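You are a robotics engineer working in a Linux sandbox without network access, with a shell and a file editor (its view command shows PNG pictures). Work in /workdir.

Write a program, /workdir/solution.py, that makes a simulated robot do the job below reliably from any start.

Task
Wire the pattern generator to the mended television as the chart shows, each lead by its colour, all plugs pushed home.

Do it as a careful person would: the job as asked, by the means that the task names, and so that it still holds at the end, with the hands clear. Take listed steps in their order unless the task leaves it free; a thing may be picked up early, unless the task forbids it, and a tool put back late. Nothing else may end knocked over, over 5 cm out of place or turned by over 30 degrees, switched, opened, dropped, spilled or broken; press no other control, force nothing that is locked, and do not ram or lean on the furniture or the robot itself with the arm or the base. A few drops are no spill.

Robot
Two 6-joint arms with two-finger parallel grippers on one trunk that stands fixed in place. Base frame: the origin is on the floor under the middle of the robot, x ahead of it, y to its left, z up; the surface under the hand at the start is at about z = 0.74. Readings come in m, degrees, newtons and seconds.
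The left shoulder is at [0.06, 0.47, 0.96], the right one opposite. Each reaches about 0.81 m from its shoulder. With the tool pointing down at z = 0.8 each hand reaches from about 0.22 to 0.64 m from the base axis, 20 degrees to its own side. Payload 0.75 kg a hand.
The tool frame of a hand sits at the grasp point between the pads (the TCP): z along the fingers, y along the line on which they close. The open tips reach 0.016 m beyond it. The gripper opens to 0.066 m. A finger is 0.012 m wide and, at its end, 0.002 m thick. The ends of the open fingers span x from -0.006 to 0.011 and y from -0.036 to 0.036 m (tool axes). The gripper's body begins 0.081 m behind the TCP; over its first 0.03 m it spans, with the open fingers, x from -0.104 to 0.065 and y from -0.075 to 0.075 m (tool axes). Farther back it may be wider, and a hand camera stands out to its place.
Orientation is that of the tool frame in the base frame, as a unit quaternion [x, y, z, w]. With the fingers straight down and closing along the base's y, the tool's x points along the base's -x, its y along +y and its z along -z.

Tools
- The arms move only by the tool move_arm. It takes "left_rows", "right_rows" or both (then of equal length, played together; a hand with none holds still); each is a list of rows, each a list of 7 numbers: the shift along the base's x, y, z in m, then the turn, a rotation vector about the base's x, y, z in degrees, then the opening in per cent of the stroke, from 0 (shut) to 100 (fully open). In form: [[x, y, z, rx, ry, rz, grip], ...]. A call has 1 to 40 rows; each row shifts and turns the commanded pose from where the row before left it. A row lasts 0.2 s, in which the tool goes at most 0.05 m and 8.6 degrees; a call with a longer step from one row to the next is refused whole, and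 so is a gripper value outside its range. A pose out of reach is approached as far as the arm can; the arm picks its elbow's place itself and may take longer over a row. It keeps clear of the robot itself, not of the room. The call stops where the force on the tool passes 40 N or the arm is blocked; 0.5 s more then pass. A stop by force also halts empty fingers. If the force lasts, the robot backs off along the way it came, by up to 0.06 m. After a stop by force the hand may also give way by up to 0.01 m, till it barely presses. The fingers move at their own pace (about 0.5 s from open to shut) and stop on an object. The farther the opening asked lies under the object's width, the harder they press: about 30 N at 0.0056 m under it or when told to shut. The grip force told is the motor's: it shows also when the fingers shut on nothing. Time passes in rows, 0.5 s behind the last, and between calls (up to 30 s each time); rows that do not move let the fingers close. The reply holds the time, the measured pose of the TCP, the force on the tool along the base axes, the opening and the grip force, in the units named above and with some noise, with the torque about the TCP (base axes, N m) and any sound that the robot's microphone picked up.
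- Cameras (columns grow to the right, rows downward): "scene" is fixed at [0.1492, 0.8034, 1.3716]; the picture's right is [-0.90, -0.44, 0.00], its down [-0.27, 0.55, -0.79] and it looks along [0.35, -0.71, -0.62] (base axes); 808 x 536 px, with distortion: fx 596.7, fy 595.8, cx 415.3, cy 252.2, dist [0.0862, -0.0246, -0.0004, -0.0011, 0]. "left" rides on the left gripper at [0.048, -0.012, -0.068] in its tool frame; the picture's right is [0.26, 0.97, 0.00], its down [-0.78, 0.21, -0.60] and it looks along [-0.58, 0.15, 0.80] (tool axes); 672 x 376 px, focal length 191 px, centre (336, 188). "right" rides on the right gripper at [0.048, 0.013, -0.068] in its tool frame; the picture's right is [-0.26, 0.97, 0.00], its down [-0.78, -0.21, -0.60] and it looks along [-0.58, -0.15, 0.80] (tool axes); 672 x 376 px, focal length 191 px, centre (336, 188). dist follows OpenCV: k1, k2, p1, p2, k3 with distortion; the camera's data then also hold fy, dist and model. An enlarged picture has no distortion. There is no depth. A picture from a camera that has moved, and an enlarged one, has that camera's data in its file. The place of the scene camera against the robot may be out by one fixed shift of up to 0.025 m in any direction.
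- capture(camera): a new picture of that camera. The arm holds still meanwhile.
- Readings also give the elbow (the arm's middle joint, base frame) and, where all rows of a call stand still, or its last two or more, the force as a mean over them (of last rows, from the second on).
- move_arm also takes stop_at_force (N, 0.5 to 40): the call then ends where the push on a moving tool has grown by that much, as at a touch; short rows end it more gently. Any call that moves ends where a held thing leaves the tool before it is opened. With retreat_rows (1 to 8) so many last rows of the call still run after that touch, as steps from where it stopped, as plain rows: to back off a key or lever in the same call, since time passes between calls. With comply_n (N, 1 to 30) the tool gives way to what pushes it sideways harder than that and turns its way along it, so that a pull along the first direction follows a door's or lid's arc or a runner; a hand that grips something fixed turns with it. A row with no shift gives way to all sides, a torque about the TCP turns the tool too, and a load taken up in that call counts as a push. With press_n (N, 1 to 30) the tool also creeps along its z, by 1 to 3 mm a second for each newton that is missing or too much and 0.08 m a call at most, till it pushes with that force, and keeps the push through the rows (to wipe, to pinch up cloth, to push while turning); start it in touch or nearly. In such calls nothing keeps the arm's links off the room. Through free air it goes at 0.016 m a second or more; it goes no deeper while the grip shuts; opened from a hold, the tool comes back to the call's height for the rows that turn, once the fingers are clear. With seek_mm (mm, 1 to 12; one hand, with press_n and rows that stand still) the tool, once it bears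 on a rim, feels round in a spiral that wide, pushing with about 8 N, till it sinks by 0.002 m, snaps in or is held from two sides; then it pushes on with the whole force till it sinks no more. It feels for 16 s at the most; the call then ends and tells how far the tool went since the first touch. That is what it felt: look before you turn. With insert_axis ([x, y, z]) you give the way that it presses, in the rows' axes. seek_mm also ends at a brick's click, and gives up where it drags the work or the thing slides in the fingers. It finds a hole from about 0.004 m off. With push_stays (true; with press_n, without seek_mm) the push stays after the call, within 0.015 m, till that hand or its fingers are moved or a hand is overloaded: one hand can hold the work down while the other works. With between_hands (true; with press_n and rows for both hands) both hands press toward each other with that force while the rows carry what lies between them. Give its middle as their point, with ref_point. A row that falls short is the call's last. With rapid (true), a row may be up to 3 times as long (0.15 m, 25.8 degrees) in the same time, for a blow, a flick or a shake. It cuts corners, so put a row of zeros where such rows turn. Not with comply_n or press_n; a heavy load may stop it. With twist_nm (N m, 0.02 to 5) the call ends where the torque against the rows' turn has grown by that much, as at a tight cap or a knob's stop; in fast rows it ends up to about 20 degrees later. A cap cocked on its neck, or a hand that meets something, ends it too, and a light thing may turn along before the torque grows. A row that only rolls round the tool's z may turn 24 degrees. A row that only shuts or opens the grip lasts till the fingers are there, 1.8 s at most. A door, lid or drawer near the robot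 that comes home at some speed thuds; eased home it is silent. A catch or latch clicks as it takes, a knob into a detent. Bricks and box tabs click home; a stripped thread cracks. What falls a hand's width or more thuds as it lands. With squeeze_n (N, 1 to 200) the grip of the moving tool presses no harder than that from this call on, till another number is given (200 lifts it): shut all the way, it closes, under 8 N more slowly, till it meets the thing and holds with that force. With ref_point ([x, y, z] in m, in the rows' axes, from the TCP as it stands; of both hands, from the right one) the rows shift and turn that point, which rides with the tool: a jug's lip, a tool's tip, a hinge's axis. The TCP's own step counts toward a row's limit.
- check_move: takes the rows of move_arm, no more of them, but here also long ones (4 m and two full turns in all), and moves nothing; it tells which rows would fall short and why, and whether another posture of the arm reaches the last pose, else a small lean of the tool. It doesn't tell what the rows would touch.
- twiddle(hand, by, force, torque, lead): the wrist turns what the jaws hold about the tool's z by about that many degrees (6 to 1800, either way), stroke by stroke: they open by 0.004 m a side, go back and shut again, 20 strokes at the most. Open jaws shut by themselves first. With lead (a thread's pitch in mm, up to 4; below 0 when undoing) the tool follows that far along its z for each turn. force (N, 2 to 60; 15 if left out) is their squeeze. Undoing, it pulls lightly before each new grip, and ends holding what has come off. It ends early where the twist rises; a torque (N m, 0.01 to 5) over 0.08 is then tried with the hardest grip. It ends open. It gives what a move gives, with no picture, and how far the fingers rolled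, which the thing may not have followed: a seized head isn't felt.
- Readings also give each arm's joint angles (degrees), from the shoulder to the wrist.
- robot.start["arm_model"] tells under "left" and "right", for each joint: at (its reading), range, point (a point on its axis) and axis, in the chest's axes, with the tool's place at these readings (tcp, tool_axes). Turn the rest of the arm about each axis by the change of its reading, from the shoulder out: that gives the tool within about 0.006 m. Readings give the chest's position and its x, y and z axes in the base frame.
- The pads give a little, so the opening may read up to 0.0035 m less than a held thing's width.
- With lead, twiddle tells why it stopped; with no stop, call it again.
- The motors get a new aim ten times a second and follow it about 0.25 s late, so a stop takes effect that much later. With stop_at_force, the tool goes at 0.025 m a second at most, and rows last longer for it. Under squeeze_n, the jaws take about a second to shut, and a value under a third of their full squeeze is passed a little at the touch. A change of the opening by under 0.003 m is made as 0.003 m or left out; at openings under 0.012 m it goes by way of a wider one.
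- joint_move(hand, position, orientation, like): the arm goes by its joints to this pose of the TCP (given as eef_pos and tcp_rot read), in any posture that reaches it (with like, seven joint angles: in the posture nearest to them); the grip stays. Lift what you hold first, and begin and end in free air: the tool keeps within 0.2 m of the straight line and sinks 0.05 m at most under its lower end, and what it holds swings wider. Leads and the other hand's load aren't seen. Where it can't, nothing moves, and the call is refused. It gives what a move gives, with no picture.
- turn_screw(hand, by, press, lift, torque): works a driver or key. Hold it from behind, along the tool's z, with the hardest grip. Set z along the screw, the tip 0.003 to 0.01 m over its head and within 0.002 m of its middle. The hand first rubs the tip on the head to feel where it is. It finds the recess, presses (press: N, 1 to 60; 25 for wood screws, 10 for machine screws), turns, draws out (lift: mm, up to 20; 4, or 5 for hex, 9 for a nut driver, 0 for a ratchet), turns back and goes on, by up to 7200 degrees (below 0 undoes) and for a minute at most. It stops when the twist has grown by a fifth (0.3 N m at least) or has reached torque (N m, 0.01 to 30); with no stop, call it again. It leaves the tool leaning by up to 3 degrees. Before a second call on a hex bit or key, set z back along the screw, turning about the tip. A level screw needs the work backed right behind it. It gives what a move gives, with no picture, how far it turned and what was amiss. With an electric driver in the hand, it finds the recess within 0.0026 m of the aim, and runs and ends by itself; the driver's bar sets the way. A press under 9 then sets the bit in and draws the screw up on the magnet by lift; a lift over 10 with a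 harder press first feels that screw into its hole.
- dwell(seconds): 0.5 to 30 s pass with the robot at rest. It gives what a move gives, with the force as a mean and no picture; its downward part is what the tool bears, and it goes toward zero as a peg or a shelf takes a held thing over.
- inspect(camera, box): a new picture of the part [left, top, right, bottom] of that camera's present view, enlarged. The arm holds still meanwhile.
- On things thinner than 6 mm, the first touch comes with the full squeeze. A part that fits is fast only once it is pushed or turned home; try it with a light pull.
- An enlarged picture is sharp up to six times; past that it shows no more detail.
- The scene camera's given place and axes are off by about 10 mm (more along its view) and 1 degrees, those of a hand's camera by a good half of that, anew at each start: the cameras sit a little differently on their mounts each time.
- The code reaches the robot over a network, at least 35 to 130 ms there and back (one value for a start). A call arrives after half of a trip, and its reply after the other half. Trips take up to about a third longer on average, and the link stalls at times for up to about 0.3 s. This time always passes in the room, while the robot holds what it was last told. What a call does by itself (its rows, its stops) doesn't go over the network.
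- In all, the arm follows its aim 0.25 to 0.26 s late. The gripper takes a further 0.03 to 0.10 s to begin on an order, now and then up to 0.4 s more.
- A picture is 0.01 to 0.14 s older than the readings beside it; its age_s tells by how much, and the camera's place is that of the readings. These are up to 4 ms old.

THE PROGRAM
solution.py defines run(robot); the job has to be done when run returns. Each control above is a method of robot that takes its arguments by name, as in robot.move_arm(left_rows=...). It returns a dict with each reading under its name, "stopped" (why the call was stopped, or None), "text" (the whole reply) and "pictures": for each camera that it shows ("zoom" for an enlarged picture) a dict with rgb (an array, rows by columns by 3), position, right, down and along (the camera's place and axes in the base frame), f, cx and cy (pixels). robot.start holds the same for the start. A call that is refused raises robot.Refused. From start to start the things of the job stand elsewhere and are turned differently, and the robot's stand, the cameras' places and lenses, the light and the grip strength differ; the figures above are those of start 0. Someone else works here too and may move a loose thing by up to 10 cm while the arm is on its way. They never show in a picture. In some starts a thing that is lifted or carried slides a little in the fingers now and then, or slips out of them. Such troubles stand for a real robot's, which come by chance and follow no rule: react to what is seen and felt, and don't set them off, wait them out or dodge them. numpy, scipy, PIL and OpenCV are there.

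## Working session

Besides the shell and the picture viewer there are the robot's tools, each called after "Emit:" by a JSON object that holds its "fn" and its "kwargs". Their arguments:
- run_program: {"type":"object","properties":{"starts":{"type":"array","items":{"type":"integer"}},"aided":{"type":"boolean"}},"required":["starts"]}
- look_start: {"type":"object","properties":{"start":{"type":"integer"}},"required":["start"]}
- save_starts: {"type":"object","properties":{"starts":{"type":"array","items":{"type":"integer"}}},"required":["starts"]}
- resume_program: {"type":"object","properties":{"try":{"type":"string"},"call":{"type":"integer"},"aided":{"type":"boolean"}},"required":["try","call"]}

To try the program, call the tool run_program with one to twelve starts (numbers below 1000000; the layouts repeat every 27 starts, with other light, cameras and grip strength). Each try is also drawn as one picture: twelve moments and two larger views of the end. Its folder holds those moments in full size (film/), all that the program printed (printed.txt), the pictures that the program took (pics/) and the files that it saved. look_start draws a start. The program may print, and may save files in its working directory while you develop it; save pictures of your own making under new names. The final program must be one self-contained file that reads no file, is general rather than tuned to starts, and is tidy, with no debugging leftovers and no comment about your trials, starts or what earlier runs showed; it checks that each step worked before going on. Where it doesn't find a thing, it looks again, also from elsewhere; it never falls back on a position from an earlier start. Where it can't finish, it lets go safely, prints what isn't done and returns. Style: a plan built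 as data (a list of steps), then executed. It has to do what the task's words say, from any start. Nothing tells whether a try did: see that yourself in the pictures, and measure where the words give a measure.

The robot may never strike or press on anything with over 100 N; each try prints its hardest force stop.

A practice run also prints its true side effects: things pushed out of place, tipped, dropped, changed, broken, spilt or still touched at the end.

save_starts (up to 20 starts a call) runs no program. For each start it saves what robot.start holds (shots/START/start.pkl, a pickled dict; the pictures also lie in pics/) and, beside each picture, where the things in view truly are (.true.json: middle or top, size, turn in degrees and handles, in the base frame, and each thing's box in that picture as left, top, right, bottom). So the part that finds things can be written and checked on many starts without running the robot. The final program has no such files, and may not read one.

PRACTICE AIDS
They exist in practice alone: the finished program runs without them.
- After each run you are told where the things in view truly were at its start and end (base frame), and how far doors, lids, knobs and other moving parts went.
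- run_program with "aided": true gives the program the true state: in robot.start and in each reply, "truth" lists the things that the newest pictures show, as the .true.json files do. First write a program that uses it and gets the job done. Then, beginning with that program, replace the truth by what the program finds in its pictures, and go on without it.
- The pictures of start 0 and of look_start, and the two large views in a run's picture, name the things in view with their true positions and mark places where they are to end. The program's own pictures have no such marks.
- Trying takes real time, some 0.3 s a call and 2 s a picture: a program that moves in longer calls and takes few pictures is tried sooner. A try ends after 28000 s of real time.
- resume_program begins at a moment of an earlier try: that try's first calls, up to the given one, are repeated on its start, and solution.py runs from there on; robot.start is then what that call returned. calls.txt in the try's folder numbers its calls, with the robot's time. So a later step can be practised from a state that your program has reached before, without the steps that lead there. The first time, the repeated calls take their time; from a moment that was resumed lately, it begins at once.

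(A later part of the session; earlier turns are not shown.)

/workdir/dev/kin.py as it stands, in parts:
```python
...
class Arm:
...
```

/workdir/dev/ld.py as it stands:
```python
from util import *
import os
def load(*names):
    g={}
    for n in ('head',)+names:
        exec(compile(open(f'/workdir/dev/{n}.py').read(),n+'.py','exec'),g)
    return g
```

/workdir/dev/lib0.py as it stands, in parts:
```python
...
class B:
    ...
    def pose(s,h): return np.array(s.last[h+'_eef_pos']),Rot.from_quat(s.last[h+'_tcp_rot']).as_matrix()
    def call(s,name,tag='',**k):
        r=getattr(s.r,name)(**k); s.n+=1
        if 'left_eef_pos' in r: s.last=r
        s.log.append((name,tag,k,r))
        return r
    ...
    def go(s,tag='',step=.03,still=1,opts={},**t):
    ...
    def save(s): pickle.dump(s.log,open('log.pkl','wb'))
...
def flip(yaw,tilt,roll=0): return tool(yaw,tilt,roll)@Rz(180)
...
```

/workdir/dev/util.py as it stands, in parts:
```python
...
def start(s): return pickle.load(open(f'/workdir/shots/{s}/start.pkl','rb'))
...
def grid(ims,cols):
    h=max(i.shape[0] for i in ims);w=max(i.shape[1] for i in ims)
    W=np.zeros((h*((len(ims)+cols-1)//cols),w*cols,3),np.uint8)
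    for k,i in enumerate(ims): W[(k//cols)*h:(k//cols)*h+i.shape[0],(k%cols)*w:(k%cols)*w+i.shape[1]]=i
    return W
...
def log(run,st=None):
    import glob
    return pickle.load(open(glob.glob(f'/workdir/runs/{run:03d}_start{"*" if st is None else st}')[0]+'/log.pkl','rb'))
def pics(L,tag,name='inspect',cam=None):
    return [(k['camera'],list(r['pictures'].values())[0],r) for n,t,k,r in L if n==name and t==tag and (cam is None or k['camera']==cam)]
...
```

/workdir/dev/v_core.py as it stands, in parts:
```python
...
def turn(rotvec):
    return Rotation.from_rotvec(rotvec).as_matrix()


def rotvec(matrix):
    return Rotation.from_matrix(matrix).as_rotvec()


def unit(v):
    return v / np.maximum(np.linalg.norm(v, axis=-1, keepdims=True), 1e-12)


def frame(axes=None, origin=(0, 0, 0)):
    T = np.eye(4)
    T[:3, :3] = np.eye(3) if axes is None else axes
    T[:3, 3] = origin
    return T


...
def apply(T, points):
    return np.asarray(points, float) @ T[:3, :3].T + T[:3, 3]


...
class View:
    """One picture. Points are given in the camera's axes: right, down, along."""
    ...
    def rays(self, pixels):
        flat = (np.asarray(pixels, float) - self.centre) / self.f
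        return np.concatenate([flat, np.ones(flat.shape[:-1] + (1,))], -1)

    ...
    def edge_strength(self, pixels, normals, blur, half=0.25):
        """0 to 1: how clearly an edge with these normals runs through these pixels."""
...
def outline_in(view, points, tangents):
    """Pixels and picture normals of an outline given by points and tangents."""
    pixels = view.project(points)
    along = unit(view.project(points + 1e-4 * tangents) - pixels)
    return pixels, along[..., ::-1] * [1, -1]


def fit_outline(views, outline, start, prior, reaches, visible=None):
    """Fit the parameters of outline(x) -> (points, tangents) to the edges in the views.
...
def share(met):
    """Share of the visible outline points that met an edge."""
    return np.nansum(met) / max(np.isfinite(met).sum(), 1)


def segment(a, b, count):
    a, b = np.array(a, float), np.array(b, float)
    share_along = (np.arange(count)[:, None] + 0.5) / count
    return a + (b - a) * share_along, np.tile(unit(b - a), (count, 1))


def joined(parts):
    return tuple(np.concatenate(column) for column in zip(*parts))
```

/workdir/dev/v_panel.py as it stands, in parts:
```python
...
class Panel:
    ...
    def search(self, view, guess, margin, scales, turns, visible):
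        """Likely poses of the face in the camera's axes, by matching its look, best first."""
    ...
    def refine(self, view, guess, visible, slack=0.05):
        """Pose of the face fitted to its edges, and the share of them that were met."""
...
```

```bash
cd /workdir/dev; cat > v_hand.py <<'E'
# ---------------------------------------------------------------- the hand's own shape

STROKE = 0.066
TIP_Z, TIP_HALF, TIP_THICK = 0.016, 0.00492, 0.00195
FRONT_SLOPE, REAR_SLOPE, OUTER_SLOPE, INNER_SLOPE = 0.203, 0.36, 0.436, 0.10


def nominal_mount(side):
    """The hand camera's frame in the fingers' axes as the data sheet has it."""
    s = 1 if side == "left" else -1
    along = unit(np.array([-0.5767, 0.1533 * s, 0.8024]))
    right = np.array([0.2567 * s, 0.9665, 0])
    right = unit(right - along * (right @ along))
    return frame(np.stack([right, np.cross(along, right), along], 1), (0.0475, -0.0125 * s, -0.0675))


def finger_outline(width):
    """Outline of the open fingers as the hand camera sees it, in the fingers' axes."""
    parts = []
    for s in (-1, 1):
        tip = np.array([0, s * width / 2, TIP_Z])
        rear, front = tip - [TIP_HALF, 0, 0], tip + [TIP_HALF, s * TIP_THICK, 0]
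        parts += [segment(tip + [0.9 * TIP_HALF, 0, 0], tip - [0.9 * TIP_HALF, 0, 0], 16),
                  segment(rear, rear + 0.05 * np.array([-REAR_SLOPE, s * INNER_SLOPE, -1]), 30),
                  segment(front, front + 0.035 * np.array([FRONT_SLOPE, s * OUTER_SLOPE, -1]), 30)]
    return joined(parts)


def fit_mount(side, views, width):
    """Where the camera truly sits against its fingers, and the share of edges met."""
    nominal = nominal_mount(side)
    points, tangents = finger_outline(width)

    def mount(x):
        return frame(origin=x[:3]) @ nominal @ frame(turn(x[3:]))

    def outline(x):
        T = inv(mount(x))
        return apply(T, points), tangents @ T[:3, :3].T

    steps = np.arange(-0.024, 0.0241, 0.0012)
    shifts = np.stack(np.meshgrid(steps, steps, steps), -1).reshape(-1, 3)
    P, t = outline(np.zeros(6))
    moved = P[::4] - (shifts @ nominal[:3, :3])[:, None]
    score = views[0].edge_strength(*outline_in(views[0], moved, t[::4]), blur=1.5).mean(1)
    spread = np.array([0.007, 0.007, 0.007, 0.005, 0.005, 0.005])
    fits = []
    for k in np.argsort(-score)[:4]:
        x, _ = fit_outline(views[:1], outline, np.r_[shifts[k], 0, 0, 0], lambda x: x / spread, (4, 3, 2))
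        x, met = fit_outline(views, outline, x, lambda x: x / spread, (4, 3, 2, 2))
        fits.append((mount(x), share(met)))
    return max(fits, key=lambda f: f[1])


def past_fingers(mount, width, margin=0.0008):
    """A test for points in the camera's axes: true where no finger stands before them."""
    solids = []
    for s in (-1, 1):
        for low, high, front, rear, outer in (
                (-0.036, TIP_Z, (TIP_HALF, FRONT_SLOPE), (TIP_HALF, REAR_SLOPE), (TIP_THICK, OUTER_SLOPE)),
                (-0.09, -0.026, (0.0215, 0), (0.03, 0), (0.027, 0))):
            normals = np.array([[0, 0, 1], [0, 0, -1], [1, 0, front[1]], [-1, 0, rear[1]],
                                [0, s, outer[1]], [0, -s, -INNER_SLOPE]])
            limits = np.array([high, -low, front[0] + front[1] * TIP_Z, rear[0] + rear[1] * TIP_Z,
                               width / 2 + outer[0] + outer[1] * TIP_Z,
                               -width / 2 - INNER_SLOPE * TIP_Z]) + margin
            solids.append((normals @ mount[:3, :3], limits - normals @ mount[:3, 3]))

    def visible(points):
        clear = points[..., 2] > 0.01
        for normals, room in solids:
            rate = (points @ normals.T).astype(np.float32)
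            reach = room.astype(np.float32) / np.where(np.abs(rate) < 1e-9, 1e-9, rate)
            enter = np.where(rate < 0, reach, 0).max(-1)
            leave = np.where(rate >= 0, reach, 1).min(-1)
            clear &= enter >= np.minimum(leave, 1)
        return clear

    return visible
E
cat > fit_kin0.py <<'E'
from ld import *
globals().update(load('v_core','v_panel','v_hand'))
import itertools,time
out={};ims=[]
for s in(0,5,20):
    L=log(6,s);st=start(s);T={}
    for c in('scene','left','right'):
        for t in json.load(open(f'/workdir/shots/{s}/pics/000_{c}.true.json'))['things']: T[t['name']]=t
    for h,tag,name,full,d in(('left','gen','generator','pattern generator',.076),('right','tv','television','mended television',.136)):
        M,q=fit_mount(h,[View(pics(L,'fing',n,h)[0][1]) for n in('capture','inspect')],.066);print(s,h,(M-nominal_mount(h))[:3,3]*1e3,q)
        yaw=T[full]['yaw']+90;P=frame(rot('z',yaw),np.r_[T[full]['centre'][:2],.74]-rot('z',yaw)@[d,0,0]);pn=PANELS[name];D=[]
        for i,(n,t,k,r) in enumerate(L):
            if n=='move_arm': rd=r
            if n!='inspect' or t!=tag: continue
            v=View(r['pictures']['zoom']);Tool=frame(Rotation.from_quat(rd[h+'_tcp_rot']).as_matrix(),rd[h+'_eef_pos'])
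            c=r['pictures']['zoom'];C=frame(Rotation.from_matrix(np.stack([c['right'],c['down'],c['along']],1)).as_matrix(),c['position'])
            Tool[:3,:3]=(C@inv(nominal_mount(h)))[:3,:3]; lag=(C@inv(nominal_mount(h)))[:3,3]-Tool[:3,3];Tool[:3,3]+=lag
            vis=past_fingers(M,rd[h+'_grip_width'])
            m=pn.search(v,inv(Tool@M)@P,(60,60),np.exp(np.linspace(-.36,.36,9)),list(itertools.product((-3,3),(0,),(-5,0,5))),vis)
            X,q=pn.refine(v,m[0][1],vis);X,q=pn.refine(v,X,vis)
            Tt=P@inv(X)@inv(M)
            if s==0: print(f'{m[0][0]:.2f} {q:.2f}','pos',((Tt-Tool)[:3,3]*1e3).round(1),'rot',np.degrees(rotvec(Tt[:3,:3]@Tool[:3,:3].T)).round(1),(lag*1e3).round(1))
            if q>.8: D.append((Tool,np.array(rd[h+'_joint angles']),X,rd))
            if len(ims)<2 and i>20:
                u,w=np.meshgrid(np.arange(672),np.arange(376));vv=View(L[i-1][3]['pictures'][h]);im=vv.rgb.copy();im[~vis(vv.rays(np.stack([u,w],-1))*.3),1]+=60;ims.append(im) if (h=='left')==(len(ims)==0) else 0
        out[s,h]=(M,P,D)
pickle.dump(out,open('/tmp/kin.pkl','wb'));save('/tmp/a.png',grid(ims,2))
E
python3 fit_kin0.py
```

```text
0 left [ 0.8698 -3.494  -5.1864] 0.9962406015037594
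0.64 0.86 pos [-4.3 -4.2 -1.3] rot [-2.  -2.2  2. ] [ 0.7  0.4 -0.2]
0.62 0.95 pos [-3.9 -4.3 -2. ] rot [-1.6 -2.4  2.2] [ 0.6  0.2 -0. ]
0.73 1.00 pos [-5.4 -5.6 -0.1] rot [-3.1 -1.2  1.8] [ 0.6  0.5 -0.5]
0.80 0.99 pos [-3.1 -5.4 -0. ] rot [-2.9 -1.5  1.8] [ 0.5  0.5 -0.2]
0.73 0.98 pos [-2.9 -7.9  2.5] rot [-3.3 -0.7  1.5] [ 0.4  0.3 -0.2]
0.63 0.98 pos [ 2.  -4.8  6.4] rot [-2.4 -1.3  2.3] [ 0.5  0.7 -0.3]
0.49 0.59 pos [-4.2 -8.4 -0.2] rot [-3.4  0.2  1.4] [ 0.4  0.2 -0.2]
0.66 1.00 pos [-6.8 -6.1  0.4] rot [-2.7  1.5  1.5] [ 0.4  0.7 -0.1]
0.49 0.60 pos [-3.6 -8.4  1.4] rot [-3.1 -0.5  1.8] [ 0.7  0.4 -0.5]
0.07 0.11 pos [15.3 51.   9.9] rot [2.6 2.5 1. ] [ 0.4  0.6 -0.3]
0.76 1.00 pos [-3.6 -8.1  2.9] rot [-3.3 -0.6  1.5] [ 0.3  0.4 -0.1]
0.78 0.99 pos [-5.5 -7.1  2. ] rot [-3.7  0.1  1.2] [ 0.4  0.3 -0.3]
0.77 1.00 pos [-3.1 -7.5 -0.9] rot [-3.  -1.4  1.6] [ 0.3  0.3 -0. ]
0.53 0.61 pos [-4.6 -4.6 -1.5] rot [-1.7 -2.4  2.3] [ 0.6  0.1 -0.3]
0 right [-4.45    3.3683  1.5314] 0.9960629921259843
0.50 0.50 pos [-3.  11.  -3.2] rot [ 2.6 -1.9  3.6] [ 0.  -0.5  1. ]
0.70 0.81 pos [-1.7 10.7 -3.9] rot [ 2.5 -2.3  3. ] [-0.2 -1.   1.4]
0.71 0.83 pos [-5.8 16.1 -0.4] rot [ 2.2 -1.   4.3] [-0.3 -1.   0.6]
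0.80 1.00 pos [-3.3 15.2 -0.6] rot [ 2.2 -1.9  3.8] [-1.2 -0.6  1.2]
0.86 0.99 pos [-5.3 18.4  2.5] rot [ 1.6 -1.7  4.3] [-0.1 -1.   1.3]
0.73 1.00 pos [-1.1 11.7  7.3] rot [-0.3 -4.3  2.8] [-0.  -1.1  1. ]
0.07 0.07 pos [ 25.2 124.3 -11.5] rot [ 2.2  2.6 -5.9] [-0.2 -1.1  0.9]
0.50 0.61 pos [-29.   28.1   4.6] rot [-4.7  0.3  0.1] [ 0.1 -0.8  0.8]
0.63 0.94 pos [-8.3 20.3  2.1] rot [ 1.7 -1.2  4.3] [-0.2 -0.8  0.7]
0.24 0.25 pos [-31.5 -71.4  68. ] rot [-2.5 -0.1  3.9] [-0.2 -1.3  0.7]
0.82 0.99 pos [-5.9 18.5  4.5] rot [ 1.7 -2.2  3.8] [ 0.1 -0.9  1.7]
0.84 0.99 pos [-9.8 19.8  2.2] rot [ 1.8 -1.1  4.3] [-0.3 -1.2  0.6]
0.57 0.72 pos [-4.5 19.9 -1.5] rot [ 1.7 -0.4  3.8] [-0.1 -1.1  0.7]
0.43 0.31 pos [-2.5 13.  -2.6] rot [ 1.8 -1.7  2.7] [ 0.1 -0.6  0.9]
5 left [ 1.5001 -0.0659  2.6457] 0.9960159362549801
5 right [-4.0486  1.0435 -6.0968] 1.0
20 left [-7.3004 -0.5504 -1.9601] 0.9961832061068703
20 right [ 8.308   5.4567 -8.3374] 0.9925925925925926
```

View /tmp/a.png

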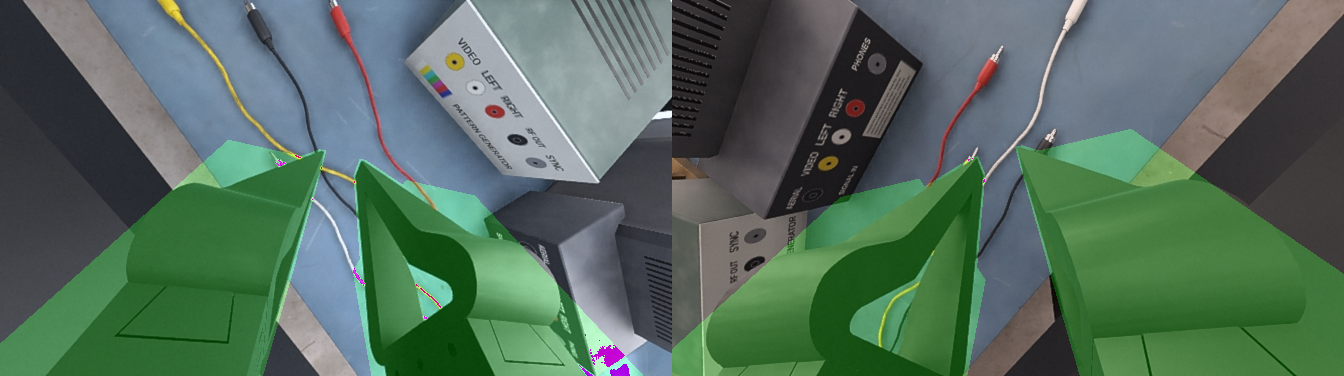

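```bash
cd /workdir/dev; sed -i 's/(-0.09, -0.026, (0.0215, 0), (0.03, 0), (0.027, 0))/(-0.09, -0.034, (0.0205, 0), (0.028, 0), (0.0245, 0))/' v_hand.py; cat > fit_kin1.py <<'E'
from ld import *
globals().update(load('v_core','v_panel','v_hand'))
from kin import Arm
from scipy.optimize import least_squares
out=pickle.load(open('/tmp/kin.pkl','rb'))
for (s,h),(M,P,D) in out.items():
    a=Arm(start(s)['arm_model'][h])
    def fk(q): p,R,_,_=a.fk(q);return frame(R,p)
    def errs(x):
        E=[]
        for Tool,q,X,rd in D:
            Tool=frame(Rotation.from_quat(rd[h+'_tcp_rot']).as_matrix(),rd[h+'_eef_pos'])
            q2=q.copy();q2[a.J]+=x[:6]
            Tt=fk(q2)@inv(fk(q))@Tool@frame(turn(np.radians(x[9:12])),x[12:15]/1e3)
            Pp=P@frame(rot('z',x[8]),[x[6]/1e3,x[7]/1e3,0])
            Tm=Pp@inv(X)@inv(M)
            E.append(np.r_[(Tm-Tt)[:3,3]*1e3,np.degrees(rotvec(Tm[:3,:3]@Tt[:3,:3].T))])
        return np.array(E)
    r=least_squares(lambda x:np.r_[(errs(x)/[1.5,1.5,1.5,.4,.4,.4]).ravel(),x/[3,3,3,3,3,3,1,1,.3,.5,.5,.5,3,1,2]],np.zeros(15),loss='soft_l1')
    E=errs(r.x);print(s,h,len(D),r.x.round(1),'rms',E.std(0).round(1), 'fk vs read',np.abs([(fk(q)-T)[:3,3] for T,q,_,_ in D]).max().round(4))
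    if s==0: print(E.round(1))
E
python3 fit_kin1.py
```

```text
0 left 10 [ 0.7 -0.1 -0.   0.2 -1.7  3.4  1.2 -2.5 -0.1  0.1  0.1 -0.1  2.5 -0.2  0.1] rms [0.3 0.6 0.7 0.1 0.1 0.1] fk vs read 0.0008
[[-0.2  1.1 -0.8 -0.2  0.  -0.1]
 [-0.5  0.4 -1.1 -0.1 -0.1  0.1]
 [-0.3  0.7 -0.6 -0.  -0.1 -0.1]
 [ 0.   0.8 -0.3 -0.1  0.   0. ]
 [-0.5 -0.5  0.8  0.  -0.1  0.1]
 [-0.6  0.4  0.6  0.2 -0.2 -0. ]
 [ 0.4  0.1  0.1  0.  -0.2 -0.1]
 [-0.1 -0.6  0.8  0.1 -0.1  0.2]
 [-0.4 -0.2  0.6 -0.1  0.  -0. ]
 [-0.5 -0.5 -0.4  0.   0.1  0.1]]
0 right 8 [ 1.6 -0.4  0.6 -1.7 -3.7 -0.4  3.3  0.5  0.4 -0.3  0.2 -0.   2.2  0.1 -0.6] rms [0.7 0.9 0.9 0.1 0.1 0.2] fk vs read 0.0021
[[-0.3 -1.5 -0.6  0.4  0.2  0.1]
 [ 0.4 -1.3 -1.   0.1 -0.   0.2]
 [-1.5 -0.1 -0.4  0.  -0.   0.2]
 [-0.2  0.1  0.9 -0.  -0.2  0. ]
 [-1.2 -0.5  0.7  0.  -0.1 -0. ]
 [ 0.4  0.  -0.7 -0.2 -0.  -0.2]
 [ 0.2  0.5  1.7  0.  -0.2 -0.2]
 [-0.7  1.4  0.1  0.  -0.1 -0.1]]
5 left 8 [ 1.6  0.1  0.1 -3.5 -0.7 -3.3  0.1  0.1 -0.1  0.2  0.1  0.1  3.2  0.2  0.2] rms [0.3 0.6 0.3 0.1 0.1 0.1] fk vs read 0.0012
5 right 9 [ 0.3 -0.3  0.1 -0.2 -0.7  2.4  0.1 -0.2  0.2 -0.   0.2  0.1  1.5 -0.5  1.1] rms [0.4 0.5 0.3 0.1 0.1 0.1] fk vs read 0.0014
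20 left 8 [ 0.2 -0.6  0.6  0.5 -1.3  2.  -0.  -0.1  0.1 -0.  -0.2 -0.   3.2 -0.2  0.3] rms [0.5 0.5 0.9 0.1 0.2 0.1] fk vs read 0.0011
20 right 13 [ 0.1  0.2 -0.8 -0.9  1.8  0.8 -1.4 -0.3 -0.4  0.  -0.1  0.   2.2 -0.3  1.8] rms [0.4 0.7 0.5 0.1 0.1 0.1] fk vs read 0.0037
```

```bash
cd /workdir/dev; cat > fric.py <<'E'
from ld import *
globals().update(load('v_core'))
from kin import Arm
import sys
for run,s in((6,0),(6,5),(6,20),(5,9)):
  L=log(run,s);st=start(s)
  for h in('left','right'):
    a=Arm(st['arm_model'][h]);pose=lambda r:frame(Rotation.from_quat(r[h+'_tcp_rot']).as_matrix(),r[h+'_eef_pos'])
    cmd=pose(st);q0=np.array(st[h+'_joint angles']);R=[]
    for n,t,k,r in L:
        if n!='move_arm':continue
        for row in k[h+'_rows']: cmd=frame(turn(np.radians(row[3:6]))@cmd[:3,:3],cmd[:3,3]+row[:3])
        q=np.array(r[h+'_joint angles']);J=a.fk(q)[2];m=pose(r)
        dx=np.r_[k[h+'_rows'][0][:3],np.radians(k[h+'_rows'][0][3:6])]
        e=np.degrees(np.linalg.solve(J,np.r_[cmd[:3,3]-m[:3,3],rotvec(cmd[:3,:3]@m[:3,:3].T)]))
        v=np.degrees(np.linalg.solve(J,dx));R.append((e,v,(q-q0)[a.J]));q0=q
    E=np.array([r[0] for r in R]);V=np.array([r[1] for r in R]);Q=np.array([r[2] for r in R])
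    o=''
    for j in range(6):
        p=E[(V[:,j]>.5)&(Q[:,j]>2),j];m=E[(V[:,j]<-.5)&(Q[:,j]<-2),j];o+=f' | {p.mean():+.2f}({p.std():.2f}) {m.mean():+.2f}({m.std():.2f})'
    print(s,h[0],o)
E
python3 fric.py 2>/dev/null
```

```text
0 l  | -1.30(2.12) -2.92(3.28) | -0.89(1.14) -2.21(1.60) | +2.38(2.22) +3.61(2.03) | +3.12(10.56) -8.39(12.78) | -4.01(2.67) -2.94(2.41) | +7.34(11.78) -4.32(11.68)
0 r  | -1.22(2.12) -1.94(3.21) | -0.58(1.11) -1.47(1.54) | +2.67(1.98) +3.53(1.97) | +3.12(10.55) -9.99(13.60) | -4.47(2.47) -3.71(2.21) | +7.76(12.01) -3.88(11.66)
5 l  | -2.22(2.80) -5.01(5.65) | -1.51(1.75) -2.32(2.76) | +3.27(3.54) +5.80(2.99) | +4.94(16.82) -11.01(16.92) | -5.33(4.33) -3.93(3.45) | +7.72(15.02) -7.84(18.67)
5 r  | -2.04(2.08) -2.85(4.13) | -1.31(1.43) -1.91(1.94) | +3.30(2.72) +5.15(2.46) | +2.80(11.49) -10.76(14.57) | -5.29(3.37) -4.93(2.90) | +7.08(12.74) -5.21(13.13)
20 l  | -1.13(1.49) -2.55(3.32) | -2.02(1.47) -2.40(1.81) | +3.58(3.13) +5.37(2.80) | -0.40(4.91) -7.00(9.68) | -5.13(3.31) -4.55(3.45) | +5.09(8.18) -2.64(7.10)
20 r  | -4.84(4.87) -6.48(9.19) | -3.29(2.43) -3.02(4.28) | +5.17(5.41) +8.56(4.66) | +7.35(24.91) -17.13(24.76) | -8.12(6.29) -6.11(5.13) | +7.55(19.04) -12.70(28.27)
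9 l  | +0.20(0.24) +0.19(0.30) | +0.28(0.21) -1.08(0.14) | +1.10(0.47) -0.04(0.26) | -1.02(0.19) -1.34(0.36) | -0.90(0.37) -1.93(0.22) | +1.49(0.36) +0.83(0.84)
9 r  | +0.34(0.18) +0.07(0.32) | +0.63(0.13) -0.73(0.26) | +0.77(0.39) -0.60(0.51) | -1.31(0.91) -2.07(1.25) | -0.59(0.74) -1.41(0.56) | +2.08(1.13) +1.77(2.00)
```

```bash
cd /workdir/dev; cat > fric2.py <<'E'
from ld import *
globals().update(load('v_core'))
L=log(6,0);st=start(0);h='left'
pose=lambda r:frame(Rotation.from_quat(r[h+'_tcp_rot']).as_matrix(),r[h+'_eef_pos'])
cmd=pose(st)
for n,t,k,r in L:
    if n!='move_arm':continue
    for row in k[h+'_rows']: cmd=frame(turn(np.radians(row[3:6]))@cmd[:3,:3],cmd[:3,3]+row[:3])
    m=pose(r);print(len(k[h+'_rows']),r['t'],((m-cmd)[:3,3]*1e3).round(1),np.degrees(rotvec(m[:3,:3]@cmd[:3,:3].T)).round(1),r[h+'_joint angles'],[l for l in r['text'].split('\n') if not l.startswith(('t:','left_','right_','chest','left joints','right joints'))])
E
python3 fric2.py
```

```text
14 3.4 [-0.1 -0.3  5.3] [-0.7  0.9  0.3] [42.8, 11.5, 0.0, 110.6, -6.8, 65.1, -43.7] []
10 6.3 [ 4.6 15.4 -0. ] [1.1 1.9 1.5] [56.8, 41.1, 0.0, 84.7, -18.9, 79.9, -34.7] []
4 8.1 [  8.7  20.9 -14. ] [3.3 2.5 1.4] [57.6, 36.0, 0.0, 83.8, -12.9, 88.0, -50.0] []
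5 10.0 [-3.2  4.3 -7.1] [1.2 2.  0.2] [60.2, 31.8, 0.0, 100.5, -37.6, 59.8, -33.4] []
5 11.9 [-0.5  0.4 -4.1] [0.8 1.3 0.6] [60.6, 16.4, 0.0, 106.2, -29.9, 70.7, -60.8] []
7 14.3 [-1.2  0.3 -0.6] [1.3 1.5 0.7] [53.2, -6.1, 0.0, 132.8, -43.8, 47.4, -87.8] []
7 16.6 [ -3.1 -13.2   3.7] [1.3 1.5 4.8] [21.1, -19.6, 0.0, 149.3, -3.5, 17.1, -176.3] ['left hand out of reach, approached as far as the arm can: row 6 (row 6: joint 6 at its end (1 is at the shoulder); short by 0.014 m and 5.0 degrees)', 'right hand out of reach, approached as far as the arm can: row 6 (row 6: joint 6 at its end (1 is at the shoulder); short by 0.012 m and 4.0 degrees)']
4 18.5 [ -4.1 -10.7   5.5] [0.7 0.2 5. ] [45.4, 0.7, 0.0, 146.5, -75.2, 27.9, -80.8] []
6 20.7 [ -4.7 -10.    3.9] [1.4 3.  4.4] [43.7, 12.8, 0.0, 135.1, -99.1, 13.0, -30.2] []
4 22.6 [ -4.1 -10.1   4.2] [1.5 1.4 5. ] [52.4, 26.0, 0.0, 109.5, -43.3, 37.6, -89.7] []
4 24.3 [-3.  -8.2 -6.3] [3.1 3.7 4.3] [52.5, 25.2, 0.0, 112.3, -44.4, 20.0, -78.9] []
7 26.6 [ -2.7 -10.7  -5.3] [2.4 1.7 5.3] [63.6, 3.6, 0.0, 108.9, -36.8, 62.0, -95.7] []
4 28.4 [ -1.3 -11.6   3.4] [1.1 1.4 5. ] [73.3, 2.8, 0.0, 118.8, -45.3, 59.8, -77.9] []
7 30.7 [ -3.5 -10.6   5.6] [1.4 0.2 4.8] [57.1, 22.3, 0.0, 115.6, -43.7, 61.2, -74.9] []
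10 33.6 [14.8 17.8  0.3] [2.5 1.9 8.5] [54.8, 43.9, 0.0, 79.8, -17.2, 84.6, -31.3] []
```

```bash
cd /workdir; cat > dev/e5.py <<'E'
def run(robot):
    b=B(robot)
    try:
        L=np.array([.40,.2,.86]);Rr=np.array([.40,-.3,.86])
        b.go('t',left=(L,flip(90,10),100),right=(Rr,flip(-90,10),100))
        b.go('t',left=(L,flip(0,30),20),right=(Rr,flip(0,30),20))
        b.call('dwell','d',seconds=1);b.call('dwell','d',seconds=3)
        for ax in range(6):
            for sg,n in((1,6),(-1,10),(1,4)):
                for i in range(n):
                    d=np.zeros(6);d[ax]=sg*(.002 if ax<3 else .5)
                    b.call('move_arm','s',left_rows=[[*d,20]],right_rows=[[*d,20]])
        b.call('dwell','d',seconds=1)
    finally: b.save()
E
cat dev/lib0.py dev/e5.py > solution.py
```

```text
(no output)
```

Emit:
{"fn": "run_program", "kwargs": {"starts": [9]}}

```text
start 9: the program ran to its end; ended at 105 s after 125 calls; force stops 0; side effects: none; picture: runs/007_start9/film.png
truly, at the start (base frame, m): yellow lead middle [0.411, -0.009, 0.742]; yellow plug middle [0.428, 0.282, 0.746], turned -4.0 degrees; yellow plug middle [0.397, -0.299, 0.746], turned -6.0 degrees; white lead middle [0.302, 0.057, 0.742]; white plug middle [0.286, 0.348, 0.746], turned 3.0 degrees; white plug middle [0.32, -0.233, 0.746], turned 1.0 degrees; red lead middle [0.465, -0.01, 0.742]; red plug middle [0.487, 0.28, 0.746], turned 178.0 degrees; red plug middle [0.445, -0.3, 0.746], turned 177.0 degrees; black lead middle [0.353, -0.034, 0.742]; black plug middle [0.348, 0.255, 0.747], turned 0.0 degrees; black plug middle [0.36, -0.323, 0.747], turned 1.0 degrees; mended television middle [0.671, -0.234, 0.862], turned -99.0 degrees; pattern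 generator middle [0.603, 0.07, 0.788], turned -82.0 degrees
truly, at the end (base frame, m): yellow lead middle [0.411, -0.009, 0.742]; yellow plug middle [0.428, 0.282, 0.746], turned -4.0 degrees; yellow plug middle [0.397, -0.299, 0.746], turned -6.0 degrees; white lead middle [0.302, 0.057, 0.742]; white plug middle [0.286, 0.348, 0.746], turned 3.0 degrees; white plug middle [0.32, -0.233, 0.746], turned 1.0 degrees; red lead middle [0.465, -0.01, 0.742]; red plug middle [0.487, 0.28, 0.746], turned 178.0 degrees; red plug middle [0.445, -0.3, 0.746], turned 177.0 degrees; black lead middle [0.353, -0.034, 0.742]; black plug middle [0.348, 0.255, 0.747], turned 0.0 degrees; black plug middle [0.36, -0.323, 0.747], turned 1.0 degrees; pattern generator middle [0.603, 0.07, 0.788], turned -82.0 degrees; mended television middle [0.671, -0.234, 0.862], turned -99.0 degrees; wiring chart middle [0.791, 0.101, 0.88], turned -87.0 degrees
```

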